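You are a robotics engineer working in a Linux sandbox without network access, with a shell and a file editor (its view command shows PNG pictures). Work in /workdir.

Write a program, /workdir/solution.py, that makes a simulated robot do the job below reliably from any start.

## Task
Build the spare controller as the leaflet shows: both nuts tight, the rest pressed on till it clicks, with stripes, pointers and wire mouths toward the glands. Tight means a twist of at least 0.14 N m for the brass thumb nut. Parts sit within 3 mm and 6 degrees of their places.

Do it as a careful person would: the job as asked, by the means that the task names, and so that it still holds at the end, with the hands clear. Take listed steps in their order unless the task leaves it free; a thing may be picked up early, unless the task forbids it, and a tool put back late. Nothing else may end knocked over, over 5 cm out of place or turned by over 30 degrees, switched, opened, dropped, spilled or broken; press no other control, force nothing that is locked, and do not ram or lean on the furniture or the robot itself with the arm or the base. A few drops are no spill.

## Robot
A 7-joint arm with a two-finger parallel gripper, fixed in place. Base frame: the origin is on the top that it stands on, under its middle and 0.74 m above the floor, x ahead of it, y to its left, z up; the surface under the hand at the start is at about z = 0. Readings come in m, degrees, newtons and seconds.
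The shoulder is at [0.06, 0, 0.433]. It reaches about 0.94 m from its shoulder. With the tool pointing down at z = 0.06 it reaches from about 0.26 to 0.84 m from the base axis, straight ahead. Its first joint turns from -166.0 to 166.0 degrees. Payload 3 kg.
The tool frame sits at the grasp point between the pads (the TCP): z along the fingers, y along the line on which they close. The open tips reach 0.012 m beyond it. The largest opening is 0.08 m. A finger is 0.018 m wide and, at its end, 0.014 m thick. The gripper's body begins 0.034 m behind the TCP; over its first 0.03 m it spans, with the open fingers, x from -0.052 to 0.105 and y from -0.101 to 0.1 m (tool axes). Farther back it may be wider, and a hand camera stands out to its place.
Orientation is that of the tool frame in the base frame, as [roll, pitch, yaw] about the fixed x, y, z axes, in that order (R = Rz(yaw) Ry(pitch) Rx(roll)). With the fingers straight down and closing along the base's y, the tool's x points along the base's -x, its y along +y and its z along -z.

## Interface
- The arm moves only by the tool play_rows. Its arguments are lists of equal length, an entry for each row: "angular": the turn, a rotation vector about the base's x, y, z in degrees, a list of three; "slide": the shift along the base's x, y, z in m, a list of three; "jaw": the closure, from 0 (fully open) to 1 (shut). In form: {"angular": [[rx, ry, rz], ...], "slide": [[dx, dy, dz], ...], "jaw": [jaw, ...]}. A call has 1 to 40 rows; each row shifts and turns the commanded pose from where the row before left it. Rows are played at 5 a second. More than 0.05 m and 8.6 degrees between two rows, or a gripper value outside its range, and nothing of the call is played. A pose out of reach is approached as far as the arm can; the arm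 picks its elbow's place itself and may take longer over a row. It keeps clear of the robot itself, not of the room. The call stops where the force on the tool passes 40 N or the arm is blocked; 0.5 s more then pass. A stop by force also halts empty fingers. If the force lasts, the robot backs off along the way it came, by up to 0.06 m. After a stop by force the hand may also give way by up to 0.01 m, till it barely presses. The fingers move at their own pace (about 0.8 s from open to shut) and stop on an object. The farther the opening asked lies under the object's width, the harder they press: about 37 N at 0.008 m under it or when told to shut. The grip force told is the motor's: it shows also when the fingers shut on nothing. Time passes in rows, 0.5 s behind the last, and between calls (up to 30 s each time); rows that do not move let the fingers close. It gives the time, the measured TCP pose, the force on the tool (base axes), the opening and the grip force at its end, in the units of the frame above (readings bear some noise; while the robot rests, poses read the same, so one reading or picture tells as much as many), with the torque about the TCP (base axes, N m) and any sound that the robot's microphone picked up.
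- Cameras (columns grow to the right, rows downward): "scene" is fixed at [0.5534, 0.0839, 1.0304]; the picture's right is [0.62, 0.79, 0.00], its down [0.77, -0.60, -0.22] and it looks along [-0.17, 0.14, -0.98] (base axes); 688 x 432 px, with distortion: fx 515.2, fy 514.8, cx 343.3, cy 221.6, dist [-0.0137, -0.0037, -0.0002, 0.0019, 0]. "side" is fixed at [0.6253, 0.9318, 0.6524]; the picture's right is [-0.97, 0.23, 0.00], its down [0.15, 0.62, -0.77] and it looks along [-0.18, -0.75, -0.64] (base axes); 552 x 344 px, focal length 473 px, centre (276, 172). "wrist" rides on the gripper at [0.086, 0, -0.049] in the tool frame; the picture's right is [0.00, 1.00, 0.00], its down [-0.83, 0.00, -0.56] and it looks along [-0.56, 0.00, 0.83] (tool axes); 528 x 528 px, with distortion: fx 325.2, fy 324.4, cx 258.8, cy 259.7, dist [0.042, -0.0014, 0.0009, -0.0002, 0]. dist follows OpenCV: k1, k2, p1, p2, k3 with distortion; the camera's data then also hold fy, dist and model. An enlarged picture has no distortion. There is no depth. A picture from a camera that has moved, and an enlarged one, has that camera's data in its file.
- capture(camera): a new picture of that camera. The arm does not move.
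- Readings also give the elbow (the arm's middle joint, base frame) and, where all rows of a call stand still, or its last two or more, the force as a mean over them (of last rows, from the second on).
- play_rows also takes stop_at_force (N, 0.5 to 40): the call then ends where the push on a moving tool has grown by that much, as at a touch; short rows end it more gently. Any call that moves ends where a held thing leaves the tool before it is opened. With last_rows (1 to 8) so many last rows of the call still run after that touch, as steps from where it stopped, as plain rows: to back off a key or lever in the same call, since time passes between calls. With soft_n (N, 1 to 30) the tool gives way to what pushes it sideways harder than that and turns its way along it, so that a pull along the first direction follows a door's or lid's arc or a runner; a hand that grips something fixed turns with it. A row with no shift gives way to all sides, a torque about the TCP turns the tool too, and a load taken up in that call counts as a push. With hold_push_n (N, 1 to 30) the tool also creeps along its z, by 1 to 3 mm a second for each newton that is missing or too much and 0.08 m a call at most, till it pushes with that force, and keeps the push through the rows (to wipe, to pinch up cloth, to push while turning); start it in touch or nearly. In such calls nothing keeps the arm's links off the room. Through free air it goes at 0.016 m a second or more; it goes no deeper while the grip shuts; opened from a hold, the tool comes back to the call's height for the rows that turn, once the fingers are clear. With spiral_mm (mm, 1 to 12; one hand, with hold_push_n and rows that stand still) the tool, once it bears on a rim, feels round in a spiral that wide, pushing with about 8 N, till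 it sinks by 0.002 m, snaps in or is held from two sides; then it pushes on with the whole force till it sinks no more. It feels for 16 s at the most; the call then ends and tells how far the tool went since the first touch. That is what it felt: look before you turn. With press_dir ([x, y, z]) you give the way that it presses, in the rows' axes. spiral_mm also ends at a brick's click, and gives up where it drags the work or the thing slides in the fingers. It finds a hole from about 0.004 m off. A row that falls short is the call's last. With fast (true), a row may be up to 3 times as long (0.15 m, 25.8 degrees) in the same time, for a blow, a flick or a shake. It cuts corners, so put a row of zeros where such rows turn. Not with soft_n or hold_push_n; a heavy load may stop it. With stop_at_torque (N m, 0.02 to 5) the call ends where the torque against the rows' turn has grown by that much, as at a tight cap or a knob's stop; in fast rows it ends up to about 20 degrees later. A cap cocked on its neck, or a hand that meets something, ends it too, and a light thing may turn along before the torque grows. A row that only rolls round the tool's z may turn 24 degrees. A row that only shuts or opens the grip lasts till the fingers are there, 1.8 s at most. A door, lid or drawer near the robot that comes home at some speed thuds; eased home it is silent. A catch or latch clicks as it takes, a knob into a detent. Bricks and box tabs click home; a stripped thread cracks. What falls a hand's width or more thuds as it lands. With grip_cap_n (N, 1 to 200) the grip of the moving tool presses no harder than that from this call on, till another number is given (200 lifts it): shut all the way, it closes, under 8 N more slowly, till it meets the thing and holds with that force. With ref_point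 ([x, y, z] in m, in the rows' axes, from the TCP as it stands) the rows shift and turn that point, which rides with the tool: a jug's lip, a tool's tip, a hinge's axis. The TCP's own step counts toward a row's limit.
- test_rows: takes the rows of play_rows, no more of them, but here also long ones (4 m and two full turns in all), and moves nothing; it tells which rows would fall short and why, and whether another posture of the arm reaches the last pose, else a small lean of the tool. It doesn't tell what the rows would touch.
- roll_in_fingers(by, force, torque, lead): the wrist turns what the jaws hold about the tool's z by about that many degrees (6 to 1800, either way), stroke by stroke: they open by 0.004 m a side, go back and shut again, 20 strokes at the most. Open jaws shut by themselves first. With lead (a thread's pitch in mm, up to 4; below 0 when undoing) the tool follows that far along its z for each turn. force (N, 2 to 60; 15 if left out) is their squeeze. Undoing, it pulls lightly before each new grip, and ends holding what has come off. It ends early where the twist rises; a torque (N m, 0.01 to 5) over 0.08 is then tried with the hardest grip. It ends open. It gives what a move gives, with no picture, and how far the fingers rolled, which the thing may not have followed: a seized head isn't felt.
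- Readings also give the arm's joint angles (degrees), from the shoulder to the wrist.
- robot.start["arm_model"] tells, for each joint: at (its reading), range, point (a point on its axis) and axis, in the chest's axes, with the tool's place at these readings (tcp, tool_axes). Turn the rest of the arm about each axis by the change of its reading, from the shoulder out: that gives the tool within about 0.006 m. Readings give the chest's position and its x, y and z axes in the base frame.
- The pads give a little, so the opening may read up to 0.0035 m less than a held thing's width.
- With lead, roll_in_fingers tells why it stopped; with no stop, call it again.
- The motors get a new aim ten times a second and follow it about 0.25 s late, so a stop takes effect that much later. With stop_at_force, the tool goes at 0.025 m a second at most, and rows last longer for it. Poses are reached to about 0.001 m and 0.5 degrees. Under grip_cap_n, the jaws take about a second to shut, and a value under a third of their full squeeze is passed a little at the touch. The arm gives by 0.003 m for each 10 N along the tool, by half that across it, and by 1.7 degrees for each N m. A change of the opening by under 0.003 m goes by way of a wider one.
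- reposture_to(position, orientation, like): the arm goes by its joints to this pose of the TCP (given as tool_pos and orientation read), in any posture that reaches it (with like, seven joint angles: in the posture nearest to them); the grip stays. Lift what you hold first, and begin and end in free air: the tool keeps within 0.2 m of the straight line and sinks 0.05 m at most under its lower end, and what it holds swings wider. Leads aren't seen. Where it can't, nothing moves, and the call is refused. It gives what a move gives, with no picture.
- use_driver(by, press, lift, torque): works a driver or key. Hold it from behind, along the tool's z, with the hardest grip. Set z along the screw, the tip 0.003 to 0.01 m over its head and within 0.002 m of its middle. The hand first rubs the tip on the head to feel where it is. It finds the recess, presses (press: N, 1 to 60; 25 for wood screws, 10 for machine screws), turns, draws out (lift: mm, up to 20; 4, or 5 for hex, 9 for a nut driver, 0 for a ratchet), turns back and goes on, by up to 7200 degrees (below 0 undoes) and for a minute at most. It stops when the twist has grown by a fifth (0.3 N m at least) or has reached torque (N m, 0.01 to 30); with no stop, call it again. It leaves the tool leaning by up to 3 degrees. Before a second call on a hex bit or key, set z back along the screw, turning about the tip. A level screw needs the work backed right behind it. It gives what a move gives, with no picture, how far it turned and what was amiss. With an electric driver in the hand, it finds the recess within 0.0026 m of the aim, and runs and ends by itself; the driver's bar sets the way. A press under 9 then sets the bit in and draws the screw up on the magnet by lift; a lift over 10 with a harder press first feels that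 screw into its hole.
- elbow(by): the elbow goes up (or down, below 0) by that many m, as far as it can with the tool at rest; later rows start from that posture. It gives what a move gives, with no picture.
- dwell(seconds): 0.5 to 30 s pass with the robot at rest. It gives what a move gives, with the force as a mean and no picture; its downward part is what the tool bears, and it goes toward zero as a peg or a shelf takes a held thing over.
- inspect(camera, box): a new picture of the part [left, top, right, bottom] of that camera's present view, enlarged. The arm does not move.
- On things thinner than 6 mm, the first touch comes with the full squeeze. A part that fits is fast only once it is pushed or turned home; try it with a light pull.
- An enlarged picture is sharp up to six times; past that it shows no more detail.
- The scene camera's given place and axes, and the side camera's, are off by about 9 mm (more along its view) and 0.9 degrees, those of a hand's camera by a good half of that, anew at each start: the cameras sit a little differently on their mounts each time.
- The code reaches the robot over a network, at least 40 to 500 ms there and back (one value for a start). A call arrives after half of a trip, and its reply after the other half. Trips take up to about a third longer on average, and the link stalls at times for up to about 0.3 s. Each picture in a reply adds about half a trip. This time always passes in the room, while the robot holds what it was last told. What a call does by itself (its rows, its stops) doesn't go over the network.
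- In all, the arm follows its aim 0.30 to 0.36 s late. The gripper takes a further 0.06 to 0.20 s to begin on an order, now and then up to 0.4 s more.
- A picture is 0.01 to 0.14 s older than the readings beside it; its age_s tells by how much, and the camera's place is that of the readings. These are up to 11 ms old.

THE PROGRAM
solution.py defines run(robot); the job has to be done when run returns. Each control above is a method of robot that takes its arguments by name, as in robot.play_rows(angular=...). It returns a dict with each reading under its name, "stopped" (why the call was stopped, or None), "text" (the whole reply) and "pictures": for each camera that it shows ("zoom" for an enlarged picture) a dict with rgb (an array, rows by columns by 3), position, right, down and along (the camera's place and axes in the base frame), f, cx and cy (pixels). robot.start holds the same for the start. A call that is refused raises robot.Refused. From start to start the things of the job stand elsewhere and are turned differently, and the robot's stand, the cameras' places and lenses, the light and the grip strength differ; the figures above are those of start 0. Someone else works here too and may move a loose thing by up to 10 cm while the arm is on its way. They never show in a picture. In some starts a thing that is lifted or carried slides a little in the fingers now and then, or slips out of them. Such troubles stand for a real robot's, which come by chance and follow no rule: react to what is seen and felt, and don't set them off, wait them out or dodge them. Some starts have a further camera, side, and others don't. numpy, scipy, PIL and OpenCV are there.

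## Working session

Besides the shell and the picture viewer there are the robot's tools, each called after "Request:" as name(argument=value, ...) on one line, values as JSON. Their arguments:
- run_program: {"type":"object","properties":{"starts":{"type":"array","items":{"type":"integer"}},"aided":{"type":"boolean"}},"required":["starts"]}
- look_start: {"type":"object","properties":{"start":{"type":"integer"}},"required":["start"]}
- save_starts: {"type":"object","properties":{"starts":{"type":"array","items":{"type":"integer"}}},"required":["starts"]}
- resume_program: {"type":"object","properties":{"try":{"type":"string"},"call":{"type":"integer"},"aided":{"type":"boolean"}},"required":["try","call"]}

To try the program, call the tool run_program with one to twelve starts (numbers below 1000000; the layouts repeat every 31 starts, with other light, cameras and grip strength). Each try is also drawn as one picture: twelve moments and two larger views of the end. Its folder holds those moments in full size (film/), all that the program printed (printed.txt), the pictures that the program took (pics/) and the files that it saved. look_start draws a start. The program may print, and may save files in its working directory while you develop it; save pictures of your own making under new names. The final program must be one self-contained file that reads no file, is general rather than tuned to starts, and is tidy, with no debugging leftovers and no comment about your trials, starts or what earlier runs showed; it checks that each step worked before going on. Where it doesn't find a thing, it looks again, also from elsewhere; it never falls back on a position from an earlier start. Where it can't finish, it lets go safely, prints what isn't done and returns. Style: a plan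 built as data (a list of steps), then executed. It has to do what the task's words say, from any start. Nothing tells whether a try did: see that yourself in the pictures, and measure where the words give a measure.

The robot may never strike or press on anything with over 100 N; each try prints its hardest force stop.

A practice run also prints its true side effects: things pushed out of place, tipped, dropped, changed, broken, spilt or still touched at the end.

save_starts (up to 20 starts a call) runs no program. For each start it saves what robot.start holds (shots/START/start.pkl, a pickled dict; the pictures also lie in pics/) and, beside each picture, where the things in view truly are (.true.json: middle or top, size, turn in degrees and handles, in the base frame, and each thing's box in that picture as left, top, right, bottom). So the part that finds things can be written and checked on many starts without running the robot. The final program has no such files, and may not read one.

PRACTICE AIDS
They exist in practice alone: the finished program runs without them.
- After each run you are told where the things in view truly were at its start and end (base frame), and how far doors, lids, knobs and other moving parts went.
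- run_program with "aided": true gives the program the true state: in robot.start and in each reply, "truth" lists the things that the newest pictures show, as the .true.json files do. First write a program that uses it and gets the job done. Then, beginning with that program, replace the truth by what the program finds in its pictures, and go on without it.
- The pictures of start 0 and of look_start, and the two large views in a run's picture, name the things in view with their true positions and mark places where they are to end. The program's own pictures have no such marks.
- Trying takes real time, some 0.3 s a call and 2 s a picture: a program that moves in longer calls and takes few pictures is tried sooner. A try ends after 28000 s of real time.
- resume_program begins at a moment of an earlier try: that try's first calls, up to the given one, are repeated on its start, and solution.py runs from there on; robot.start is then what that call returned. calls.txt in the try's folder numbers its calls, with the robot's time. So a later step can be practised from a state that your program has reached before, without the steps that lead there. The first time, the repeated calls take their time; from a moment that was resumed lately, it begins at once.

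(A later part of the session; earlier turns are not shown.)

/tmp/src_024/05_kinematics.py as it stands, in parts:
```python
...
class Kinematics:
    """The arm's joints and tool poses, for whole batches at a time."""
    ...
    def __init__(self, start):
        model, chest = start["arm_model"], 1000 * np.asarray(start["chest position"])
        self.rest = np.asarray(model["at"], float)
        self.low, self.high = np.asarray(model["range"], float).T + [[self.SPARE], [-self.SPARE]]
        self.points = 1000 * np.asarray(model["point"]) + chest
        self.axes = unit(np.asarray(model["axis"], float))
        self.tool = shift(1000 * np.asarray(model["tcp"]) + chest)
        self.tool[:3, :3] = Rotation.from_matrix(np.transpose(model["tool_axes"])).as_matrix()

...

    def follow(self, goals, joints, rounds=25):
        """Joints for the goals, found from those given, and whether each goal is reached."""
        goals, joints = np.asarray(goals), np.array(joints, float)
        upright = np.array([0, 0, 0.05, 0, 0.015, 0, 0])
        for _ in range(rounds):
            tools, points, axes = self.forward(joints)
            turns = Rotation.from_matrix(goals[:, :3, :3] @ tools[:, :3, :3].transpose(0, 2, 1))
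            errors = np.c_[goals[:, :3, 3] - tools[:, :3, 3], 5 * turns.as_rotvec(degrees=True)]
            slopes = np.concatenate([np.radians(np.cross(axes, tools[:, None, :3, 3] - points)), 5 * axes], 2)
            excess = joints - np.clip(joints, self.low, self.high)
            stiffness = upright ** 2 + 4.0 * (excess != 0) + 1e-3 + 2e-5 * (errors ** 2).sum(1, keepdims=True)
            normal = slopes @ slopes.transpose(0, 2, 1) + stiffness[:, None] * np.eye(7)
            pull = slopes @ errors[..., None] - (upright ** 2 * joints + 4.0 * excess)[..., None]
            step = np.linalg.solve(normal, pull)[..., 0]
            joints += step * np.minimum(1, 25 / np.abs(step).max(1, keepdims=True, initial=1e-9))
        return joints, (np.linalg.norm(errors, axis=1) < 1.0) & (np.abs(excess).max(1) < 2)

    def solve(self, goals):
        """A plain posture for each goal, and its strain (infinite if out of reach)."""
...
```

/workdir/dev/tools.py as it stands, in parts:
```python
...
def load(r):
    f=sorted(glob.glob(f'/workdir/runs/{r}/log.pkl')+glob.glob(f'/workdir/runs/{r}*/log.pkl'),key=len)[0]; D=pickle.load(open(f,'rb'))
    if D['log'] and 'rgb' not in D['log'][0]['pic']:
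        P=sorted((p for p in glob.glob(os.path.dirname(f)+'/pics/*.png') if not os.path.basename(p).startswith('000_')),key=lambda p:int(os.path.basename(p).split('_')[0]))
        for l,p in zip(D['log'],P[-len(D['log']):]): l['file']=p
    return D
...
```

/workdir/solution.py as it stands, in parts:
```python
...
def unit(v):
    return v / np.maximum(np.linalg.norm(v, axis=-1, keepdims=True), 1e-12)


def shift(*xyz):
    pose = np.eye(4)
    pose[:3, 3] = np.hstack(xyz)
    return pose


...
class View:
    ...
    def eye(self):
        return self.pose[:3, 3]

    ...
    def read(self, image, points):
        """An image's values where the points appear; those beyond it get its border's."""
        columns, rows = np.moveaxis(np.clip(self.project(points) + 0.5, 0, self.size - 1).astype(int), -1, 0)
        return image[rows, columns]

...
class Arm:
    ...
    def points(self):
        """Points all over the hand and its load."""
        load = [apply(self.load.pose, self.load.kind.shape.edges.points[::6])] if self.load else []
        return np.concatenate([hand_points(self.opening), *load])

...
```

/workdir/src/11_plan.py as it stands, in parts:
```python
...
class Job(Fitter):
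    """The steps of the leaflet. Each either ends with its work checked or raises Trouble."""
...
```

```bash
cd /workdir; cat src/10* src/11*
```

```text
# ---------------------------------------------------------------- handling

def in_seat(kind, pose, seat):
    """Whether a thing at that pose is home in a seat. Pins set a part's turn, so it only has to be the right way round."""
    x, y, z = apply(inverse(seat), pose[:3, 3])
    level = angle(pose[:3, 2], seat[:3, 2]) < 4.5
    return np.hypot(x, y) < 3.2 and abs(z) < 2.2 and level and unlikeness(kind, pose, seat) < (20 if len(kind.pins) else 5.5)


def on_stud(_, pose, seat):
    x, y, z = apply(inverse(seat), pose[:3, 3])
    return np.hypot(x, y) < 4 and z < 9 and angle(pose[:3, 2], seat[:3, 2]) < 12


class Fitter:
    """Takes things up, turns them and puts them in their places."""

    LIGHT, GENTLE, FIRM = 4, 15, 200  # limits of the grip: for a swivel, for a rough hold, and none
    PRESS, HARD_PRESS = 24, 32  # the forces with which a part is pressed home: in the fingers, and under their tips
    TIGHT = 0.2  # the twist for a nut, in N m

    def __init__(self, robot):
        self.arm = Arm(robot)
        self.scene = Scene(self.arm)
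        self.planner = Planner(self.scene)

    def go_over(self, tool):
        try:
            self.scene.go(above(tool))
        except Unreachable:
            self.planner.failed.append(tool)
            raise

    def come_down(self, tool, short):
        """From above, stop that far short of a pose and get exactly over it."""
        if self.arm.feel(above(tool, short), 5, 4) > 3:
            self.planner.failed.append(tool)
            raise Trouble("something is under the hand")
        self.arm.settle(above(tool, short))

    def close_on(self, thing, hold, spare):
        """Lower the open fingers round a thing and shut them; tell whether they hold it."""
        arm, tool = self.arm, thing.pose @ inverse(hold.pose)
        self.come_down(tool, 30)
        if arm.feel(tool, 4, 2) > 3:
            return False
        if arm.stopped:
            arm.rise(0.8)
        arm.grip(0, self.GENTLE if hold.rough else self.FIRM)
        square = -4 < arm.opening - hold.width < 2.5
        if not (square or thing.kind in PARTS and 5 < arm.opening < hold.width + 2 * spare - 1):
            arm.grip(hold.width + 2 * spare)
            return False
        pose = shift(apply(inverse(arm.pose), tool[:3, 3]) * (1, 0, 1)) @ hold.pose
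        arm.load = Hold(thing.kind, pose, None if square and not hold.rough else arm.opening)
        return True

    def pick(self, grasp):
        arm, scene, thing, hold = self.arm, self.scene, grasp.thing, grasp.hold
        self.go_over(thing.pose @ inverse(hold.pose))
        arm.grip(hold.width + 2 * grasp.spare)
        scene.confirm(thing)
        if not self.close_on(thing, hold, grasp.spare):
            self.planner.failed.append(thing.pose @ inverse(hold.pose))
            scene.lose(thing, "wasn't caught by the fingers")
        scene.things.remove(thing)
        arm.rise(12, step=4)
        plate, outward = Terrain([(PLATE.bulk, np.eye(4))]), unit(thing.centre * (1, 1, 0))
        corners = apply(thing.pose, thing.kind.shape.corners)
        clear = next(by for by in itertools.count(0, 5) if plate.under(corners + by * outward, 6).max() < 50)
        if clear:  # it lies partly under the robot's plate
            arm.glide(above(arm.aim, 15), shift(clear * outward) @ above(arm.aim, 15), step=5, stop_at_force=5)
        arm.rise(HOVER - 12, step=12)

    def examine(self, sure=True):
        """Bring the hold up to date. It turns rough if it isn't square, or if it is neither seen nor sure."""
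        arm, kind = self.arm, self.arm.load.kind
        pose, support = self.scene.measure_hold()
        hold = Hold(kind, pose if support > 0.18 else arm.load.pose)
        known = (sure or support > 0.18) and abs(arm.opening + 1 - hold.width) < 3.5
        arm.load = hold if known else Hold(kind, hold.pose, arm.opening)

    def swivel(self, path):
        """Turn the load upright in a light grip by stroking its pins against the case's wall."""
        arm, lean = self.arm, self.arm.load.lean
        self.come_down(path[0], 0)
        arm.grip(0, self.LIGHT)
        arm.glide(*path[1:], step=5, bend=5, stop_at_force=10)
        arm.grip(0, self.FIRM)
        arm.load = arm.load.swivelled(lean)
        arm.rise(HOVER, step=12)
        self.examine(sure=False)
        if arm.load.lean > max(lean / 2, 20):
            self.planner.failed.append(path[0])

    def let_go(self, spare):
        """Open the fingers by that much on each side and lift the hand; the load is then a thing on its own."""
        arm = self.arm
        arm.relax()
        thing, width, arm.load = self.scene.add(arm.load.kind, arm.pose @ arm.load.pose), arm.load.width, None
        arm.grip(max(width, arm.opening) + 2 * spare)
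        arm.rise(24, step=4)
        arm.rise(HOVER - 24, step=12)
        return thing

    def set_down(self):
        """Put the load on a clear piece of the table."""
        arm, tool = self.arm, self.planner.resting_place(self.arm.load)
        self.go_over(tool)
        arm.feel(above(tool, 14 if arm.load.rough else 8), 4, 4)
        if not arm.stopped:
            arm.feel(above(tool, -6), 2.5, 1)
        self.scene.restudy(self.let_go(5))

    def enter(self, seat, within):
        """Lower the load into or onto its seat, feeling for the way in; tell whether it got that near."""
        arm, hold = self.arm, self.arm.load
        tool = seat @ inverse(hold.pose)
        self.come_down(tool, hold.kind.entry + 3)
        if arm.feel(above(tool, -1), 4, 1) > within:
            arm.play(arm.STILL.repeat(3, 0), hold_push_n=10, spiral_mm=4, press_dir=[0, 0, -1])
            arm.aim = arm.pose
        x, y, z = arm.pose[:3, 3] - tool[:3, 3]
        return -3 < z < within and np.hypot(x, y) < 4.5

    def press_in(self, seat):
        """Enter the load and press it down; tell whether it clicked or at least stayed firm in the fingers."""
        arm, hold = self.arm, self.arm.load
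        arm.clicked, level = False, (seat @ inverse(hold.pose))[2, 3]
        if not (self.enter(seat, hold.kind.entry - 2) or arm.clicked):
            return False
        arm.feel(above(arm.aim, level - 11 - arm.aim[2, 3]), self.PRESS, 1)
        arm.relax()
        return arm.clicked or arm.pose[2, 3] > level - 2

    def bring(self, seats, put):
        """Get the load into one of the seats by that means and return the seat, or else park it or set it down."""
        arm, scene, examined, holder, swivels, misses = self.arm, self.scene, False, None, 0, 0
        for _ in range(14):
            way, tools = self.planner.next_move(arm.load, seats, swivels)
            kind, place = arm.load.kind, tools[0] @ arm.load.pose
            if way == "table" or misses == 3:
                break
            if way == "holder" and not holder:
                holder = scene.of(HOLDERS[kind][0])[0]
                scene.restudy(holder)
            elif not (examined and max(gap(above(tools[0]), arm.pose)) < 10):
                self.go_over(tools[0])
                self.examine()
                examined = True
            elif way == "swivel":
                self.swivel(tools)
                examined, swivels = False, swivels + 1
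            elif way == "seat" and put(place):
                return place
            elif way == "holder" and self.enter(place, kind.entry - 3):
                return scene.restudy(self.let_go(4))
            else:
                arm.rise(30, step=6)
                if misses:
                    self.planner.failed.append(tools[0])
                examined, misses = False, misses + 1
        return self.set_down()

    def fetch(self, things, seats=(), put=None):
        """Take up the handiest of these things and bring it to a seat, which is returned, or out of the way."""
        seats = ways_round(things[0].kind, seats)
        grasp = min((self.planner.grasp_for(thing, seats) for thing in things), key=lambda grasp: grasp.cost)
        if grasp.cost == np.inf:
            self.scene.lose(grasp.thing, "leaves the fingers no room")
        self.pick(grasp)
        return self.bring(seats, put)

    def press_with_tips(self, part, seat):
        """Press a part home with the shut fingers."""
        arm, top = self.arm, apply(seat, Z * (part.kind.size[2] + TIP))
        tools = np.array([shift(top) @ pointing_down(side) for side in range(0, 360, 15)])
        terrain = self.scene.terrain(part)
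        tool = self.planner.handiest(tools, sunk(terrain, tools, 0, 1) + sunk(terrain, tools, 0, 4) / 10)
        self.go_over(tool)
        arm.grip(0, self.FIRM)
        self.come_down(tool, part.kind.entry + 6)
        arm.feel(above(tool, -13), self.HARD_PRESS, 1)
        arm.glide(above(tool), step=6)

    def screw(self, seat):
        """Run down the nut that sits on its stud; tell whether it got tight."""
        arm = self.arm
        tools = np.array([seat @ shift(0, 0, 28.5) @ pointing_down(side) for side in range(0, 360, 30)])
        tool = self.planner.handiest(tools, sunk(self.scene.terrain(*self.scene.of(NUT)), tools, 30, 0))
        self.go_over(tool)
        arm.grip(30)
        self.come_down(tool, 0)
        for _ in range(6):
            stopped = arm.note(arm.robot.roll_in_fingers(by=720, lead=1.0, torque=self.TIGHT))
            arm.aim = arm.pose
            if stopped:
                break
            if arm.pose[2, 3] < tool[2, 3] - 4.5:  # the tips keep clear of the sockets and the rim
                arm.rise(2.5, rest=1)
        arm.grip(34)
        arm.rise(HOVER, step=8)
        return "torque asked for" in stopped

    def sits(self, thing, seat, count=2):
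        """Whether new views show a thing in its seat; a doubt is put to more views. A thing not near it is lost."""
        scene, kind, views = self.scene, thing.kind, []
        looks = scene.looks(apply(seat, kind.shape.middle), 250, 2 * kind.shape.radius + 30, slant=40)
        for _ in range(2):
            views += itertools.islice(looks, count)
            pose, seen = fit_seated(kind, seat, views, scene.around(thing.centre, but=thing))
            if seen and in_seat(kind, pose, seat):
                break
        if not seen:
            scene.lose(thing, "isn't in its place")
        thing.pose = pose
        return in_seat(kind, pose, seat)


# ---------------------------------------------------------------- the job

class Job(Fitter):
    """The steps of the leaflet. Each either ends with its work checked or raises Trouble."""

    ATTEMPTS = 10

    def take_stock(self):
        self.scene.take_stock()

    def on_site(self):
        """The loose parts that lie in the case or on the board."""
        sites = [(inverse(site.pose), (96, 65) if site.kind is CASE else (83, 52)) for site in self.scene.of(CASE, BOARD)]
        return [part for part in self.scene.loose(*PARTS)
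                if any((np.abs(apply(back, part.centre)[:2]) < half).all() for back, half in sites)]

    def supply(self, kind, seats, put, is_in=in_seat):
        """Get a loose thing of that kind into one of the seats, clearing the site for it; return it and its seat."""
        scene = self.scene
        for _ in range(12):
            for thing, seat in itertools.product(scene.loose(kind), seats):
                if is_in(kind, thing.pose, seat):
                    self.arm.clicked = False
                    return thing, seat
            if strays := [part for part in self.on_site() if part.kind is not kind]:
                self.fetch(strays)
                continue
            if not scene.loose(kind):
                scene.search_table()
            if not scene.loose(kind):
                raise Trouble(f"no {kind.name} is to be seen")
            if kind is BOARD:
                scene.restudy(scene.loose(BOARD)[0])
            seat = self.fetch(self.on_site() or scene.loose(kind), seats, put)
            if seat is not None:
                return self.let_go(2.2 if put == self.press_in else 4), seat
        raise Trouble(f"no way was found to get the {kind.name} into its place")

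    def free_seats(self, kind, places):
        seats = [self.scene.of(BOARD)[0].pose @ shift(place) for place in places]
        taken = [part.seat for part in self.scene.of(kind) if not part.loose]
        return [seat for seat in seats if all(gap(seat, other)[0] > 8 for other in taken)]

    def set_board(self):
        board, seat = self.supply(BOARD, [self.scene.case.pose @ shift(0, 0, POST)], lambda seat: self.enter(seat, 3))
        if not self.sits(board, seat, 3):
            raise Trouble("the board doesn't lie on its posts")
        board.seat = seat

    def fasten(self, kind, *places):
        while seats := self.free_seats(kind, places):
            nut, seat = self.supply(kind, seats, lambda seat: self.enter(seat, 7), on_stud)
            tight = self.screw(seat)
            if not (self.sits(nut, seat) and tight):
                raise Trouble("the nut isn't tight on the board")
            nut.seat = seat

    def check_board(self):
        """Measure the board where the nuts have left it."""
        board = self.scene.of(BOARD)[0]
        views = self.scene.look(4, board.centre, 250, 240, spin=2)
        pose, seen = fit_seated(BOARD, board.pose, views, self.scene.around(board.centre, but=board))
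        if not (seen and in_seat(BOARD, pose, board.seat)):
            raise Trouble("the board isn't seen on its posts")
        board.pose = pose

    def press_on(self, kind, *places):
        while seats := self.free_seats(kind, places):
            part, seat = self.supply(kind, seats, self.press_in)
            if not (self.arm.clicked and self.sits(part, seat)):
                self.press_with_tips(part, seat)
                if not self.sits(part, seat):
                    raise Trouble(f"the {kind.name} doesn't sit in its place")
            part.seat = seat

    def check_parts(self, *steps):
        """Look the pressed parts over, and do these steps again for any that has left its seat."""
        scene = self.scene
        views = scene.look(3, scene.of(BOARD)[0].centre + 10 * Z, 230, 190)
        for part in [part for part in scene.of(*PARTS) if not part.loose and part.kind is not NUT]:
            pose, seen = fit_seated(part.kind, part.seat, views, scene.around(part.centre, but=part))
            if not (seen and in_seat(part.kind, pose, part.seat)):
                seat, part.seat = part.seat, None
                part.seat = seat if self.sits(part, seat) else None
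        for step in steps:
            step.action(self, *step.arguments)

    def recover(self, place):
        """Get the hand empty, and look again at what lies round the place of a trouble."""
        place = self.arm.pose[:3, 3] if place is None else place
        if self.arm.load:
            self.set_down()
        if self.scene.case:
            self.scene.search_round(place)

    def perform(self, step):
        """Do a step, recovering from what goes wrong; tell whether it got done."""
        trouble = None
        for _ in range(self.ATTEMPTS):
            try:
                if trouble:
                    self.recover(getattr(trouble, "place", None))
                step.action(self, *step.arguments)
                return True
            except (Trouble, self.arm.robot.Refused) as new:
                print(f"{step.title}: {new}")
                trouble = new.with_traceback(None)
        return False

    def withdraw(self):
        """Leave the hand empty and high above the table."""
        for _ in range(4):
            with contextlib.suppress(Trouble):
                if self.arm.load:
                    self.set_down()
                self.scene.go(turn(Z * heading(self.arm.pose[:3, 3])) @ shift(430, 0, 330) @ pointing_down(180), slack=40)
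                return


def step(title, action, *arguments):
    return SimpleNamespace(title=title, action=action, arguments=arguments)


PRESSINGS = [  # places are in the board's frame
    step("both capacitors", Job.press_on, CAPACITOR, (-36, 33, SOCKET), (-4, 33, SOCKET)),
    step("relay", Job.press_on, RELAY, (-52, -2, SOCKET)),
    step("fuse", Job.press_on, FUSE, (38, 0, SOCKET)),
    step("two-way plug", Job.press_on, PLUGS[2], (-50, -36, SOCKET)),
    step("three-way plug", Job.press_on, PLUGS[3], (-12, -36, SOCKET)),
    step("four-way plug", Job.press_on, PLUGS[4], (32, -36, SOCKET)),
    step("both knobs", Job.press_on, KNOB, (34, 34, 10.5), (66, 34, 10.5)),
]
PLAN = [
    step("find the things", Job.take_stock),
    step("board onto the studs", Job.set_board),
    step("both nuts tight", Job.fasten, NUT, *((x, y, 2) for x, y in STUDS)),
    step("check of the board", Job.check_board),
    *PRESSINGS,
    step("last check", Job.check_parts, *PRESSINGS),
]


def run(robot):
    job = Job(robot)
    left = list(itertools.dropwhile(job.perform, PLAN))
    job.withdraw()
    print("Not done: " + "; ".join(step.title for step in left) if left else "The controller is built.")
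```

```bash
cd /workdir; cat dev/hook.py; cat dev/fake.py; cat res; cat dev/show; cat dev/st
```

```text
# ======== development only
import pickle,time,os,traceback,resource
np.set_printoptions(precision=2,suppress=True,linewidth=200)
LOG=[]; TRUTH={}; STATES={}; FULL=[]; RESUME=None; ONLY=None; LIMIT=3000; SAVED={}
NAMES={'capacitor':'capac','relay':'relay','fuse':'blade fuse','2-way plug':'two-way','3-way plug':'three-way','4-way plug':'four-way','knob':'control knob','thumb nut':'thumb nut','circuit board':'circuit b','short holder':'short parts','long holder':'long parts'}
KINDS={k.name:k for k in (CASE,BOARD,SHORT_HOLDER,LONG_HOLDER,LEAFLET,PLATE,*PARTS)}
BORING=('t','tool_pos','orientation','contact_force','ft_torque','gripper_width','grasp_force','joint angles','elbow','chest position','chest axes','stops so far',"joints allow a turn about the tool's z of",'mean force')
class Enough(Exception): pass
class Spy:
    def __init__(s,r): s.r=r; s.start=r.start; s.Refused=r.Refused; s.n=0; s.truth=[]; s.t=0; s.tag=''; s.t0=r.start.get('t',0)
    def __getattr__(s,name):
        f=getattr(s.r,name)
        def call(**k):
            if s.t-s.t0>LIMIT: raise Enough()
            s.n+=1
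            try: r=f(**k)
            except s.Refused as e: say('REFUSED',name,str(e)[:150]); raise
            s.t=r.get('t',s.t)
            if name in('capture','inspect'):
                s.truth=r.get('truth') or []
                for t in s.truth:
                    if 'centre' in t: TRUTH[t['name'],tuple(np.round(t['centre'],2))]=t
                p=dict(list(r['pictures'].values())[0]); del p['rgb']; L=JOB.arm.load
                LOG.append(pickle.dumps(dict(n=s.n,pic=p,tool=pose_of(r) if 'tool_pos' in r else None,truth=s.truth,w=r.get('gripper_width'),load=L and (L.kind.name,L.pose),tag='/'.join(STACK),things=[(t.kind.name,t.pose) for t in JOB.scene.things])))
            else:
                o={a:b for a,b in k.items() if a not in('slide','angular','jaw','position','orientation','like')}; P=pose_of(r)
                FULL.append(f"{s.n} {s.t:.0f} {'/'.join(STACK[-2:])} {name if name!='play_rows' else len(k['jaw'])} {o or ''} {np.round(P[:3,3],1)} t{angle(-P[:3,2],Z):.0f} F{r['contact_force']} w{r['gripper_width']*1000:.1f} "+' | '.join(l for l in r['text'].split('\n') if l.split(':')[0] not in BORING)+f" ## J{np.round(r['joint angles']).astype(int).tolist()} T{r.get('ft_torque')} g{r.get('grasp_force')}")
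            return r
        return call
def say(*a): _print(f'[{SPY.n} {SPY.t:.0f}]',*a,flush=True); FULL.append('>> '+' '.join(map(str,a)))
def note(*a): FULL.append('>> '+' '.join(map(str,a)))
_print=print; print=say
def versus(kind,pose):
    T=[t for t in SPY.truth if NAMES.get(kind.name,'??') in t['name'] and 'centre' in t]
    if not T or pose is None: return ''
    c=apply(pose,kind.shape.middle); t=min(T,key=lambda t:np.linalg.norm(np.array(t['centre'])*1000-c))
    dy=(heading(pose[:3,0])-t['yaw']+180)%360-180; dy=0 if not kind.alike else (dy+90)%180-90 if kind.alike==180 else dy
    return f"err {(c-np.array(t['centre'])*1000).round(1)} yaw {dy:.0f} tilt {angle(pose[:3,2],Z):.0f}/{t['tilt']}"
STACK=[]
def wrap(owner,name,after=None,stack=False):
    f=owner[name] if isinstance(owner,dict) else getattr(owner,name)
    def g(*a,**k):
        if stack: STACK.append(name)
        try: r=f(*a,**k)
        finally:
            if stack: STACK.pop()
        if after: after(r,*a,**k)
        return r
    if isinstance(owner,dict): owner[name]=g
    else: setattr(owner,name,g)
def dump():
    scene=JOB.scene
    pickle.dump(dict(log=[pickle.loads(l) for l in LOG],truth=list(TRUTH.values()),nominal=scene.arm.mount,mount=scene.mount,wood=scene.wood,things=STATES[min(STATES)]['things'] if STATES else [(t.kind.name,t.pose,t.seat) for t in scene.things],start={k:v for k,v in SPY.start.items() if k!='pictures'},last=state('end')),open('log.pkl','wb'))
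    pickle.dump(STATES,open('states.pkl','wb')); open('full.txt','w').write('\n'.join(FULL)+'\n')
def state(title):
    S=JOB.scene; B=S.bench
    if B: return dict(title=title,things=[(t.kind.name,t.pose,t.seat) for t in S.things],mount=S.mount,nominal=JOB.arm.mount,wood=S.wood,heights=B.heights[::5,::5].copy(),bare=np.packbits(B.bare),top=np.packbits(B.top),aim=JOB.arm.aim,jaw=JOB.arm.jaw,start=START)
def restore(st):
    S=JOB.scene; S.things=[]
    for n,p,l in st['things']: S.add(KINDS[n],p).seat=l if isinstance(l,np.ndarray) else None
    S.case=S.of(CASE)[0]; S.mount=st['mount']; JOB.arm.mount=st['nominal']; S.wood=st['wood']; JOB.arm.jaw=st['jaw']
    B=S.bench=Bench.__new__(Bench); rows,columns=np.indices(np.array(Terrain.CELLS)//5); B.places=np.dstack([columns+.5,rows+.5,0*rows])*5+np.r_[Terrain.CORNER,0]
    B.heights=cv2.resize(np.int16(st['heights']),Terrain.CELLS[::-1],interpolation=cv2.INTER_NEAREST); B.bare,B.top=(np.unpackbits(st[k]).reshape(rows.shape)>0 for k in('bare','top'))
for n in 'come_down pick examine swivel let_go set_down enter press_in press_with_tips sits screw recover withdraw'.split(): wrap(Job,n,stack=True)
for n in 'go study restudy confirm survey survey_site'.split(): wrap(Scene,n,stack=True)
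wrap(Arm,'relax',stack=True)
wrap(Arm,'settle',lambda r,s,g,**k: note('settled',twist_between(g,s.pose).round(2)),True)
wrap(globals(),'calibrate',lambda r,p,v,n: note('calibrate',round(r[2],3),twist_between(n,r[1]).round(1),round(heading(r[0][:3,0]),1)))
wrap(globals(),'find_loose',lambda r,k,*a: note('flat',k.name,round(r[1],2),versus(k,r[0])))
LAST={}
wrap(globals(),'likeness',lambda r,*a: LAST.__setitem__('like',r))
wrap(globals(),'fit_edges',lambda r,*a,**k: LAST.__setitem__('fit',r))
wrap(globals(),'find_part',lambda r,*a,**k: LAST.__setitem__('part',r and round(r[0].support,2)))
def studied(r,s,place,paint): note('study',paint,place.round(),r and f"{r.kind.name} {r.centre.round()} t{angle(r.pose[:3,2],Z):.0f} {versus(r.kind,r.pose)} like {LAST['like'][paint]:.2f}",'sup',LAST.pop('part',None))
wrap(Scene,'study',studied)
def conf(f):
    def g(s,t):
        p=t.pose
        try: f(s,t)
        finally: note('confirm',t.kind.name,twist_between(p,LAST['fit'][0]).round(1),round(LAST['fit'][1].mean(),2),round(LAST['like'][t.kind.paint],2),versus(t.kind,t.pose))
    return g
Scene.confirm=conf(Scene.confirm)
def held(r,s):
    h=s.arm.load; k=h.kind; note('hold',k.name,'moved',twist_between(h.pose@shift(k.centre),r[0]@shift(k.centre)).round(1),round(r[1],2),f'lean {Hold(k,r[0]).lean:.0f}',versus(k,s.arm.pose@r[0]))
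wrap(Scene,'measure_hold',held)
wrap(globals(),'fit_seated',lambda r,k,seat,v,o: (note if r[1] and in_seat(k,r[0],seat) else say)('seated',k.name,len(v),r[1],twist_between(seat,r[0]).round(1),round(LAST['fit'][1].mean(),2),round(LAST['like'][k.paint],2),versus(k,r[0]),'click' if JOB.arm.clicked else ''))
wrap(Job,'enter',lambda r,s,seat,w: (note if r else say)('enter',s.arm.load.kind.name,r,twist_between(seat@inverse(s.arm.load.pose),s.arm.pose).round(1)))
def gf(r,s,t,*a): note('grasp',t.kind.name,t.centre.round(),f'{r.cost:.1f}',r.cost<np.inf and f"lean {r.hold.lean:.0f} w {r.hold.width:.0f} bite {r.hold.bite:.1f} spare {r.spare} {'ROUGH' if r.hold.rough else ''}")
wrap(Planner,'grasp_for',gf)
wrap(Planner,'next_move',lambda r,*a: note('move',r[0]))
wrap(Scene,'take_stock',lambda r,s: say('stock lacking',[k.name for k in s.lacking()],resource.getrusage(0).ru_maxrss//1000,'MB'))
def perf(f):
    def g(s,st):
        global RESUME
        if RESUME:
            if st.title!=RESUME['title']: return True
            restore(RESUME); RESUME=None
        if ONLY and ONLY[0]<=0: return True
        if ONLY: ONLY[0]-=1
        if s.scene.bench: STATES[SPY.n]=state(st.title)
        note('STEP',st.title,f'{SPY.t:.0f}'); r=f(s,st); dump(); return r
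    return g
Job.perform=perf(Job.perform)
_init=Job.__init__
def init(s,robot):
    global JOB; JOB=s; _init(s,robot)
Job.__init__=init
_run=run
def run(robot):
    global SPY,START
    SPY=Spy(robot); START={k:v for k,v in robot.start.items() if k not in('pictures','truth')}; t0=time.time(); c0=time.process_time()
    if RESUME:
        START=RESUME['start']; SPY.start={**robot.start,'arm_model':START['arm_model'],'chest position':START['chest position'],'pictures':{'wrist':START['lens']}}
    else: START['lens']={**robot.start['pictures']['wrist'],'rgb':np.zeros((528,528,0))}
    try: _run(SPY)
    except Enough: say('TIME LIMIT')
    except Exception: say(traceback.format_exc()[-1200:])
    finally: say('end',len(LOG),'pictures',round(time.time()-t0),'s real',round(time.process_time()-c0),'s cpu',resource.getrusage(0).ru_maxrss//1000,'MB'); dump()
# flow test without physics: fake.py LAYOUT...
from e import *
import e as E
import json,resource,traceback
D0=load('024_start0'); V=int(os.environ.get('V',0))
def layout(n,rng):
    T={}
    for f in sorted(glob.glob(f'/workdir/shots/{n}/pics/*.true.json')):
        J=json.load(open(f))
        for t in J if isinstance(J,list) else J['things']:
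            if 'centre' in t: T[t['name'],tuple(t['centre'])]=t
    T=list(T.values()); things=[Thing(PLATE,np.eye(4))]; others=[]
    for t in T:
        k=[KINDS[a] for a,b in NAMES.items() if b in t['name']]; c=np.array(t['centre'])*1000
        if t['name']=='leaflet':
            L=flat(*c[:2],t['yaw'])@shift(0,-95,0); things+=[Thing(LEAFLET,L),Thing(CASE,L@shift(-30,-160,0))]
        elif k:
            k=k[0]; R=turn(Z*t['yaw'])@turn(X*t['tilt']*rng.choice([-1,1]))
            if k is CAPACITOR: R=R@turn(Z*rng.uniform(0,360)) if t['tilt']>45 else R
            things.append(Thing(k,shift(c)@R@shift(-k.shape.middle)))
        else: others.append(t)
    return things,others
class Fake:
    class Refused(Exception): pass
    def __init__(s):
        s.start=dict(D0['start']); s.start['pictures']={'wrist':pickle.load(open('/workdir/shots/0/start.pkl','rb'))['pictures']['wrist']}
        s.K=Kinematics(s.start); s.pose=pose_of(s.start); s.j=np.array(s.start['joint angles']); s.w=80; s.t=0; s.target=None; s.rolls=0; s.hits=set(); s.n=0
    def reply(s,stop=None,text=''):
        s.n+=1; return {'tool_pos':s.pose[:3,3]/1000,'orientation':Rotation.from_matrix(s.pose[:3,:3]).as_euler('xyz',degrees=True),'joint angles':s.j,'gripper_width':s.w/1000,'contact_force':[0,0,0],'stopped':stop,'text':text}
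    def play_rows(s,angular,slide,jaw,stop_at_force=0,**k):
        assert len(jaw)<=40; s.t+=.7; P=[]; A=JOB.arm
        s.w=80*(1-jaw[0]) if jaw[0]<1 else (A.load.width-1 if A.load else s.target-1 if s.target else 0)
        if stop_at_force>=24:
            for d in slide: s.t+=.2
            s.pose=shift(0,0,np.sum(slide,0)[2]*1000+11)@s.pose; return s.reply('force','heard: snap')
        if stop_at_force==2.5: s.pose=shift(0,0,np.sum(slide,0)[2]*1000+6)@s.pose; return s.reply('force')
        for a,d in zip(angular,slide):
            assert np.linalg.norm(d)<=.05 and np.linalg.norm(a)<=8.6,(a,d)
            s.pose=nudged(s.pose,np.r_[np.array(d)*1000,a]); s.t+=.2; P.append(s.pose)
        stop=None
        for i,p in enumerate(P):
            if i and np.allclose(p,P[i-1]): continue
            j,ok=s.K.follow([p],[s.j],6)
            if not ok[0]: j,ok=s.K.follow([p],j,25)
            s.j=j[0]
            if not ok[0]:
                q=s.K.forward(j)[0][0]
                if gap(p,q)[0]>5 or gap(p,q)[1]>3: s.pose=q; stop='out of reach'; P=P[:i+1]; print('   short',gap(p,q),s.j.round()); break
        pts=carried(np.array(P),hand_points(s.w)).reshape(-1,3); lp=carried(np.array(P)@A.load.pose,A.load.kind.shape.corners).reshape(-1,3) if A.load else pts[:0]
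        fn=[f.name for f in traceback.extract_stack()]
        for t in JOB.scene.things:
            for what,q in (('hand',pts),('load',lp)):
                if what=='load' and set(fn)&{'enter','press_in','swivel','bring'} and 'go' not in fn: continue
                d=t.distance(q,1).min(initial=1)
                if d<-.8 and (what,t.kind.name,fn[-4]) not in s.hits and not(s.target and what=='hand' and d>-1.2): s.hits.add((what,t.kind.name,fn[-4])); print('   HIT',what,t.kind.name,round(d,1),'/'.join(fn[-6:-1]))
        if pts[:,2].min()<-.3: print('   HIT table',pts[:,2].min(),fn[-5:-1])
        return s.reply(stop)
    def reposture_to(s,position,orientation,like): s.j=np.array(like); s.t+=3; return s.reply()
    def roll_in_fingers(s,**k): s.rolls+=1; s.t+=52; return s.reply('torque asked for' if s.rolls%3==0 else None)
def main(n):
    global JOB
    rng=np.random.default_rng(n); things,others=layout(n,rng); R=Fake(); JOB=J=Job(R); S=J.scene; t0=time.time()
    def stock():
        S.things=things; S.case=S.of(CASE)[0]; B=S.bench=Bench.__new__(Bench); rows,columns=np.indices(np.array(Terrain.CELLS)//5); B.places=np.dstack([columns+.5,rows+.5,0*rows])*5+np.r_[Terrain.CORNER,0]
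        B.heights=Terrain([([block(0,0,*np.array(o['size'][:2])*1000+10,0,o['foot_top_z'][1]*1000+10,'any')],flat(*np.array(o['centre'][:2])*1000,o['yaw'])) for o in others]).heights//10
        B.top=(B.places[...,0]>100)&(B.places[...,0]<900)&(abs(B.places[...,1])<700); B.bare=B.top&(B.heights[::5,::5]==0)
        for t in S.of(*PARTS):
            c=apply(inverse(S.case.pose),t.centre); low=apply(t.pose,t.kind.shape.corners)[:,2].min()
            if low>4 or (abs(c[:2])<(125,95)).all(): t.pose=S.case.pose@shift(np.r_[np.clip(c[:2],-30,30)*(1,.3)+(0,0),0]-c*(1,1,0)+Z*(8-low))@inverse(S.case.pose)@t.pose
        for k in S.lacking(): print('   lacking',k.name); S.add(k,S.case.pose@flat(rng.uniform(-150,150),-170,0,-k.shape.low[2]))
    S.take_stock=stock; S.picture=lambda *a,**k: None; S.confirm=lambda t: None
    S.measure_hold=lambda: (J.arm.load.pose,.5); S.search_round=lambda p: None; S.search_table=lambda: None
    def restudy(t):
        S.look(3,t.centre,250,130)
        if t.kind in PARTS:
            up=t.pose[2,:3]; rests=[Z,-Z,unit(up*(1,1,0))] if t.kind.is_round else [*np.eye(3),*-np.eye(3)]; rest=max(rests,key=lambda r:r@up)
            t.pose=jiggled(t.pose[None],t.kind.centre,np.r_[0,0,0,unit(np.cross(t.pose[:3,:3]@rest,Z))*angle(rest,up)][None])[0]
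            low=apply(t.pose,t.kind.shape.corners)[:,2].min()
            if low<5: t.pose=shift(0,0,-low)@t.pose
    S.restudy=restudy
    def lose(t,why=''): raise Trouble(t.kind.name+why,t.centre)
    S.lose=lose
    E.fit_seated=lambda k,seat,v,o:(seat,True)
    f=J.close_on
    def close_on(t,h,sp):
        R.target=h.width
        try: return f(t,h,sp)
        finally: R.target=None
    J.close_on=close_on; p=J.pick; nm=J.planner.next_move; line=[]
    def pick(g):
        T=g.thing.pose@inverse(g.hold.pose); line.append(f"| {g.thing.kind.name[:5]} r{np.hypot(*g.thing.centre[:2]):.0f} c{g.cost:.0f} t{angle(-T[:3,2],Z):.0f} l{g.hold.lean:.0f}"+(' ROUGH' if g.hold.rough else '')); p(g)
    def move(*a):
        r=nm(*a); w={'seat':'','swivel':'sw','holder':'HOLDER','table':'TABLE'}[r[0]]
        if w and w!=line[-1]: line.append(w)
        return r
    J.pick=pick; J.planner.next_move=move; Job.ATTEMPTS=2
    print('== layout',n)
    if os.environ.get('TIP'):
        s0=S.take_stock
        def stock2():
            s0()
            for t in S.of(*PARTS):
                t.pose=shift(t.centre)@turn(Z*rng.uniform(0,360))@CUBE_TURNS[rng.integers(24)]@shift(-t.kind.centre) if t.centre[2]<20 and np.linalg.norm(t.centre-S.case.centre)>130 else t.pose
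                if t.kind in HOLDERS and t.pose[2,2]>.9: t.pose=t.pose@turn(X*90)
                if np.linalg.norm(t.centre-S.case.centre)>130: t.pose=shift(0,0,-apply(t.pose,t.kind.shape.corners)[:,2].min())@t.pose
        S.take_stock=stock2
    left=list(itertools.dropwhile(J.perform,PLAN)); J.withdraw()
    print('  ',' '.join(line)); print('  ','LEFT '+left[0].title if left else 'done',f'sim {R.t:.0f} calls {R.n} cpu {time.time()-t0:.0f}',resource.getrusage(0).ru_maxrss//1000,'MB',flush=True)
for n in sys.argv[1:]:
    try: main(int(n))
    except Exception: print(traceback.format_exc()[-700:])
#!/usr/bin/env python3
# res RUN [title-prefix [steps]] : list states or build solution.py to resume at one
import sys,glob,pickle,subprocess,base64,zlib
d=glob.glob(f'/workdir/runs/{sys.argv[1]}*')[0]; S=pickle.load(open(d+'/states.pkl','rb'))
if len(sys.argv)<3: print({n:s['title'] for n,s in S.items()}); sys.exit()
n=[n for n,s in S.items() if s['title'].startswith(sys.argv[2])][0]
open('/tmp/res.py','w').write(f"import base64,zlib\nRESUME=pickle.loads(zlib.decompress(base64.b64decode({base64.b64encode(zlib.compress(pickle.dumps(S[n])))!r})))\n"+(f"ONLY=[{sys.argv[3]}]\n" if len(sys.argv)>3 else ''))
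subprocess.run(['./mk','dev/hook.py','/tmp/res.py']+sys.argv[4:],cwd='/workdir'); print('resume',d.split('/')[-1],'call',n)
#!/bin/sh
# show RUN from to : condensed log
awk -v a=$2 -v b=$3 '{ if ($1 ~ /^[0-9]+$/) n=$1; if (n>=a && n<=b) print }' runs/$1*/full.txt | grep -v -e ' [a-z_/]*go [0-9e]' -e '/settle ' | sed -e 's/the force on the tool changed by as much as was asked; the commanded pose now lies on the row.s line, as far along as the tool got/F/' -e "s/{'stop_at_force': /{s/" -e "s/{'grip_cap_n': /{g/" -e 's/mean force/mf/' -e 's/np.float64//' -e "s/{'hold_push_n': \([0-9]*\), 'spiral_mm': \([0-9.]*\), 'press_dir': [^}]*}/{SPIRAL \1 \2}/" -e 's/the tool went since the first touch/went/' | sed -e "s/ ##.*//" | cut -c1-240
#!/bin/sh
# st RUN step-title-regex : condensed log of a step
sed -n "/STEP $2/,/STEP [a-z]/p" runs/$1*/full.txt > runs/zz/full.txt
dev/show zz 0 99999 | grep -v -e 'settled' -e 'pick/come_down' -e 'study .*None' -e ' pick [0-9]*  ' -e ' unload ' -e 'pick 1 {g200}.* w[0-9.]* mf.*xx' | sed -e 's/ mf: \[[^]]*\]//' -e 's/stopped in row . *: it sank and bears.*/SANK/' -e "s/roll_in_fingers {[^}]*}/ROLL/" -e 's/  */ /g'
```

```bash
cd /workdir; export OMP_NUM_THREADS=1; python3 - <<'E'
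import re
p='src/05_kinematics.py'; s=open(p).read()
old=s[s.index("        self.points = 1000"):s.index("    def follow")]
new='''        self.points = np.c_[1000 * np.asarray(model["point"]) + chest, np.ones(7)]
        self.axes = np.c_[unit(np.asarray(model["axis"], float)), np.zeros(7)]
        self.screws = np.zeros((7, 4, 4))  # how each joint's turn begins to move what lies beyond it
        for screw, point, axis in zip(self.screws, self.points[:, :3], self.axes[:, :3]):
            screw[:3] = np.c_[np.cross(np.eye(3), axis), np.cross(point, axis)]
        self.tool = shift(1000 * np.asarray(model["tcp"]) + chest)
        self.tool[:3, :3] = Rotation.from_matrix(np.transpose(model["tool_axes"])).as_matrix()

    def forward(self, joints):
        """The tool's poses, and a point on and the way of each joint's axis."""
        by = np.radians(joints - self.rest)[..., None, None]
        chain = np.eye(4) + np.sin(by) * self.screws + (1 - np.cos(by)) * (self.screws @ self.screws)
        for joint in range(1, 7):
            chain[:, joint] = chain[:, joint - 1] @ chain[:, joint]
        lines = chain @ np.stack([self.points, self.axes], 2)
        return chain[:, -1] @ self.tool, lines[..., :3, 0], lines[..., :3, 1]

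'''
s=s.replace(old,new)
s=s.replace('''            joints += step * np.minimum(1, 25 / np.abs(step).max(1, keepdims=True, initial=1e-9))
''','''            joints += step * np.minimum(1, 25 / np.abs(step).max(1, keepdims=True, initial=1e-9))
            if np.abs(step).max(initial=0) < 0.05:
                break
''')
open(p,'w').write(s)
E
cp solution.py /tmp/sol_prev.py; ./mk dev/hook.py; python3 - <<'E'
import pickle,time,numpy as np,importlib.util
def L(p):
    sp=importlib.util.spec_from_file_location('m'+str(len(p)),p); m=importlib.util.module_from_spec(sp); sp.loader.exec_module(m); return m
a,b=L('/tmp/sol_prev.py'),L('/workdir/solution.py')
st=pickle.load(open('shots/0/start.pkl','rb'))
A,B=a.Kinematics(st),b.Kinematics(st)
j=np.random.default_rng(0).uniform(-60,60,(200,7))+[0,0,0,100,0,40,0]
for x,y in zip(A.forward(j),B.forward(j)): print(np.abs(x-y).max())
G=A.forward(j)[0]
for K in A,B:
    t=time.time(); r=K.solve(G); t1=time.time(); 
    for i in range(20): K.solve(G[i:i+1])
    print(t1-t,(time.time()-t1)/20,np.isfinite(r[1]).sum())
E
```

```text
4.547473508864641e-13
4.547473508864641e-13
2.220446049250313e-16
0.14035558700561523 0.04678045511245728 190
0.08740568161010742 0.010776472091674805 190
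```

```bash
cd /workdir; cat dev/e.py | head -40; free -m; nproc; ls runs | tail -20; du -sh runs; df -h . | tail -1
```

```text
import sys; sys.path.insert(0,'/workdir/dev')
from tools import *
use(globals())
import time
KINDS={k.name:k for k in (CASE,BOARD,SHORT_HOLDER,LONG_HOLDER,LEAFLET,PLATE,*PARTS)}
NAMES={'capacitor':'capac','relay':'relay','fuse':'blade fuse','2-way plug':'two-way','3-way plug':'three-way','4-way plug':'four-way','knob':'control knob','thumb nut':'thumb nut','circuit board':'circuit b','short holder':'short parts','long holder':'long parts'}
def grid(ims,n,s):
    ims=[cv2.resize(i,(s,s),interpolation=cv2.INTER_AREA) for i in ims]; ims+=[ims[0]*0]*(-len(ims)%n)
    return np.vstack([np.hstack(ims[i:i+n]) for i in range(0,len(ims),n)])
def view_of(D,i,fringe=4.):
    l=D['log'][i]; p=pic_of(l); v=View(p,camera_pose(p)@inverse(D['nominal']),D['mount'])
    for s in (0,180): v.usable[v.covered(FINGER.solids,v.tool@turn(Z*s)@shift(0,(l['w'] if l['w'] is not None else .08)*500,0),fringe*v.focus/100)]=0
    return v
class FakeArm:
    def __init__(s,D): s.kinematics=Kinematics(D['start']); s.mount=D['nominal']; s.load=None; s.joints=np.array(D['start']['joint angles']); s.pose=pose_of(D['start'])
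def scene_of(D,wide=True):
    S=Scene(FakeArm(D)); S.mount=D['mount']; S.wood=D['wood']; S.things=[Thing(KINDS[t[0]],t[1]) for t in D['things']]; S.case=S.of(CASE)[0]
    if wide:
        S.wide=[view_of(D,i) for i in range(20)]
        for i,v in enumerate(S.wide): judge_paints(v,S.wood,v.focus/(480 if i<8 else 400 if i<16 else 280))
        fixed=[t for t in S.things if t.kind not in PARTS]; S.claim(S.wide,fixed); S.bench=Bench(S.wide,fixed)
    return S
def truths(D,kind): return [np.array(t['centre'])*1000 for t in D['truth'] if NAMES[kind.name] in t['name']]
               total        used        free      shared  buff/cache   available
Mem:            3987         395        3390          13         428        3592
Swap:              0           0           0
2
021_start76
021_start77
021_start78
021_start79
021_start80
021_start81
021_start82
021_start83
021_start84
021_start85
021_start86
022_start0
023_start0
024_start0
024_start32
024_start33
024_start34
025_start0
025_start33
zz
2.4G	runs
/dev/vda        252G  4.0G   78G   5% /
```

```bash
cd /workdir/dev; export OMP_NUM_THREADS=1; (timeout 560 python3 fake.py 29 25 4 16 8 > /tmp/f1.txt 2>&1 &  timeout 560 python3 fake.py 30 11 14 5 13 > /tmp/f2.txt 2>&1; wait); cat /tmp/f1.txt /tmp/f2.txt | cut -c1-700
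```

```text
== layout 29
~~^^^^^^^^
  File "/workdir/dev/fake.py", line 107, in main
    left=list(itertools.dropwhile(J.perform,PLAN)); J.withdraw()
  File "/workdir/src/11_plan.py", line 105, in perform
    step.action(self, *step.arguments)
    ~~~~~~~~~~~^^^^^^^^^^^^^^^^^^^^^^^
  File "/workdir/src/11_plan.py", line 11, in take_stock
    self.scene.take_stock()
    ~~~~~~~~~~~~~~~~~~~~~^^
  File "/workdir/dev/fake.py", line 64, in stock
    S.things=things; S.case=S.of(CASE)[0]; B=S.bench=Bench.__new__(Bench); rows,columns=np.indices(np.array(Terrain.CELLS)//5); B.places=np.dstack([columns+.5,rows+.5,0*rows])*5+np.r_[Terrain.CORNER,0]
                            ~~~~~~~~~~^^^
IndexError: list index out of range

== layout 25
~~^^^^^^^^
  File "/workdir/dev/fake.py", line 107, in main
    left=list(itertools.dropwhile(J.perform,PLAN)); J.withdraw()
  File "/workdir/src/11_plan.py", line 105, in perform
    step.action(self, *step.arguments)
    ~~~~~~~~~~~^^^^^^^^^^^^^^^^^^^^^^^
  File "/workdir/src/11_plan.py", line 11, in take_stock
    self.scene.take_stock()
    ~~~~~~~~~~~~~~~~~~~~~^^
  File "/workdir/dev/fake.py", line 64, in stock
    S.things=things; S.case=S.of(CASE)[0]; B=S.bench=Bench.__new__(Bench); rows,columns=np.indices(np.array(Terrain.CELLS)//5); B.places=np.dstack([columns+.5,rows+.5,0*rows])*5+np.r_[Terrain.CORNER,0]
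                            ~~~~~~~~~~^^^
IndexError: list index out of range

== layout 4
~~^^^^^^^^
  File "/workdir/dev/fake.py", line 107, in main
    left=list(itertools.dropwhile(J.perform,PLAN)); J.withdraw()
  File "/workdir/src/11_plan.py", line 105, in perform
    step.action(self, *step.arguments)
    ~~~~~~~~~~~^^^^^^^^^^^^^^^^^^^^^^^
  File "/workdir/src/11_plan.py", line 11, in take_stock
    self.scene.take_stock()
    ~~~~~~~~~~~~~~~~~~~~~^^
  File "/workdir/dev/fake.py", line 64, in stock
    S.things=things; S.case=S.of(CASE)[0]; B=S.bench=Bench.__new__(Bench); rows,columns=np.indices(np.array(Terrain.CELLS)//5); B.places=np.dstack([columns+.5,rows+.5,0*rows])*5+np.r_[Terrain.CORNER,0]
                            ~~~~~~~~~~^^^
IndexError: list index out of range

== layout 16
~~^^^^^^^^
  File "/workdir/dev/fake.py", line 107, in main
    left=list(itertools.dropwhile(J.perform,PLAN)); J.withdraw()
  File "/workdir/src/11_plan.py", line 105, in perform
    step.action(self, *step.arguments)
    ~~~~~~~~~~~^^^^^^^^^^^^^^^^^^^^^^^
  File "/workdir/src/11_plan.py", line 11, in take_stock
    self.scene.take_stock()
    ~~~~~~~~~~~~~~~~~~~~~^^
  File "/workdir/dev/fake.py", line 64, in stock
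    S.things=things; S.case=S.of(CASE)[0]; B=S.bench=Bench.__new__(Bench); rows,columns=np.indices(np.array(Terrain.CELLS)//5); B.places=np.dstack([columns+.5,rows+.5,0*rows])*5+np.r_[Terrain.CORNER,0]
                            ~~~~~~~~~~^^^
IndexError: list index out of range

== layout 8
~~^^^^^^^^
  File "/workdir/dev/fake.py", line 107, in main
    left=list(itertools.dropwhile(J.perform,PLAN)); J.withdraw()
  File "/workdir/src/11_plan.py", line 105, in perform
    step.action(self, *step.arguments)
    ~~~~~~~~~~~^^^^^^^^^^^^^^^^^^^^^^^
  File "/workdir/src/11_plan.py", line 11, in take_stock
    self.scene.take_stock()
    ~~~~~~~~~~~~~~~~~~~~~^^
  File "/workdir/dev/fake.py", line 64, in stock
    S.things=things; S.case=S.of(CASE)[0]; B=S.bench=Bench.__new__(Bench); rows,columns=np.indices(np.array(Terrain.CELLS)//5); B.places=np.dstack([columns+.5,rows+.5,0*rows])*5+np.r_[Terrain.CORNER,0]
                            ~~~~~~~~~~^^^
IndexError: list index out of range

== layout 30
   lacking long holder
   lacking short holder
   HIT load relay -7.9 pick/pick/rise/glide/play
   HIT load fuse -3.6 pick/pick/rise/glide/play
   HIT load long holder -4.0 pick/pick/rise/glide/play
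   HIT load short holder -2.3 pick/pick/rise/glide/play
   HIT hand circuit board -0.9 press_in/enter/feel/glide/play
   | knob r438 c0 t0 l0 TABLE | 2-way r472 c1 t0 l0 TABLE | relay r481 c2 t0 l90 TABLE | fuse r477 c1 t0 l-87 TABLE | circu r353 c1 t0 l0 | thumb r598 c1 t0 l0 | thumb r544 c1 t0 l0 | capac r694 c2 t3 l90 sw | capac r565 c6 t14 l90 sw | relay r524 c2 t0 l90 sw | fuse r423 c7 t0 l90 sw | 2-way r488 c0 t0 l0 | 3-way r623 c0 t0 l0 | 4-way r745 c0 t0 l0 | knob r632 c0 t0 l-0 | knob r236 c18 t45 l45 TABLE | knob r504 c0 t0 l0
   done sim 1130 calls 343 cpu 55 319 MB
== layout 11
   lacking long holder
   lacking short holder
   HIT load capacitor -6.0 pick/pick/rise/glide/play
   HIT load 2-way plug -2.7 pick/pick/rise/glide/play
   HIT load long holder -3.6 pick/pick/rise/glide/play
   HIT load short holder -4.4 pick/pick/rise/glide/play
   short (np.float64(5.770731567067018), np.float64(0.7829993916845887)) [37. 95.  0. 15. -0. 71. 86.]
   short (np.float64(7.593788072039638), np.float64(0.14294670601823872)) [38. 94. -7. 14.  6. 74. 79.]
   HIT hand circuit board -0.9 press_in/enter/feel/glide/play
   | 3-way r428 c2 t0 l0 TABLE | capac r420 c1 t0 l90 TABLE | 2-way r412 c0 t0 l0 TABLE | circu r301 c4 t15 l-15 | thumb r518 c1 t0 l0 | thumb r481 c1 t0 l0 | capac r483 c2 t0 l90 sw | capac r831 c11 t10 l90 sw HOLDER | capac r346 c1 t0 l-0 | relay r826 c3 t0 l90 sw | fuse r647 c7 t0 l89 sw | 2-way r613 c1 t0 l-0 | 3-way r505 c0 t0 l0 | 4-way r739 c4 t15 l15 sw | knob r474 c0 t0 l0 | knob r402 c0 t0 l0
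   done sim 1142 calls 340 cpu 51 319 MB
== layout 14
~~^^^^^^^^
  File "/workdir/dev/fake.py", line 107, in main
    left=list(itertools.dropwhile(J.perform,PLAN)); J.withdraw()
  File "/workdir/src/11_plan.py", line 105, in perform
    step.action(self, *step.arguments)
    ~~~~~~~~~~~^^^^^^^^^^^^^^^^^^^^^^^
  File "/workdir/src/11_plan.py", line 11, in take_stock
    self.scene.take_stock()
    ~~~~~~~~~~~~~~~~~~~~~^^
  File "/workdir/dev/fake.py", line 64, in stock
    S.things=things; S.case=S.of(CASE)[0]; B=S.bench=Bench.__new__(Bench); rows,columns=np.indices(np.array(Terrain.CELLS)//5); B.places=np.dstack([columns+.5,rows+.5,0*rows])*5+np.r_[Terrain.CORNER,0]
                            ~~~~~~~~~~^^^
IndexError: list index out of range

== layout 5
~~^^^^^^^^
  File "/workdir/dev/fake.py", line 107, in main
    left=list(itertools.dropwhile(J.perform,PLAN)); J.withdraw()
  File "/workdir/src/11_plan.py", line 105, in perform
    step.action(self, *step.arguments)
    ~~~~~~~~~~~^^^^^^^^^^^^^^^^^^^^^^^
  File "/workdir/src/11_plan.py", line 11, in take_stock
    self.scene.take_stock()
    ~~~~~~~~~~~~~~~~~~~~~^^
  File "/workdir/dev/fake.py", line 64, in stock
    S.things=things; S.case=S.of(CASE)[0]; B=S.bench=Bench.__new__(Bench); rows,columns=np.indices(np.array(Terrain.CELLS)//5); B.places=np.dstack([columns+.5,rows+.5,0*rows])*5+np.r_[Terrain.CORNER,0]
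                            ~~~~~~~~~~^^^
IndexError: list index out of range

== layout 13
~~^^^^^^^^
  File "/workdir/dev/fake.py", line 107, in main
    left=list(itertools.dropwhile(J.perform,PLAN)); J.withdraw()
  File "/workdir/src/11_plan.py", line 105, in perform
    step.action(self, *step.arguments)
    ~~~~~~~~~~~^^^^^^^^^^^^^^^^^^^^^^^
  File "/workdir/src/11_plan.py", line 11, in take_stock
    self.scene.take_stock()
    ~~~~~~~~~~~~~~~~~~~~~^^
  File "/workdir/dev/fake.py", line 64, in stock
    S.things=things; S.case=S.of(CASE)[0]; B=S.bench=Bench.__new__(Bench); rows,columns=np.indices(np.array(Terrain.CELLS)//5); B.places=np.dstack([columns+.5,rows+.5,0*rows])*5+np.r_[Terrain.CORNER,0]
                            ~~~~~~~~~~^^^
IndexError: list index out of range
```

```bash
cd /workdir; cat > /tmp/x.py <<'E'
Job.ATTEMPTS=5; LIMIT=2300
E
./mk dev/hook.py /tmp/x.py; python3 -c "import solution"; rm -rf /tmp/src_026; cp -r src /tmp/src_026
```

```text
(no output)
```

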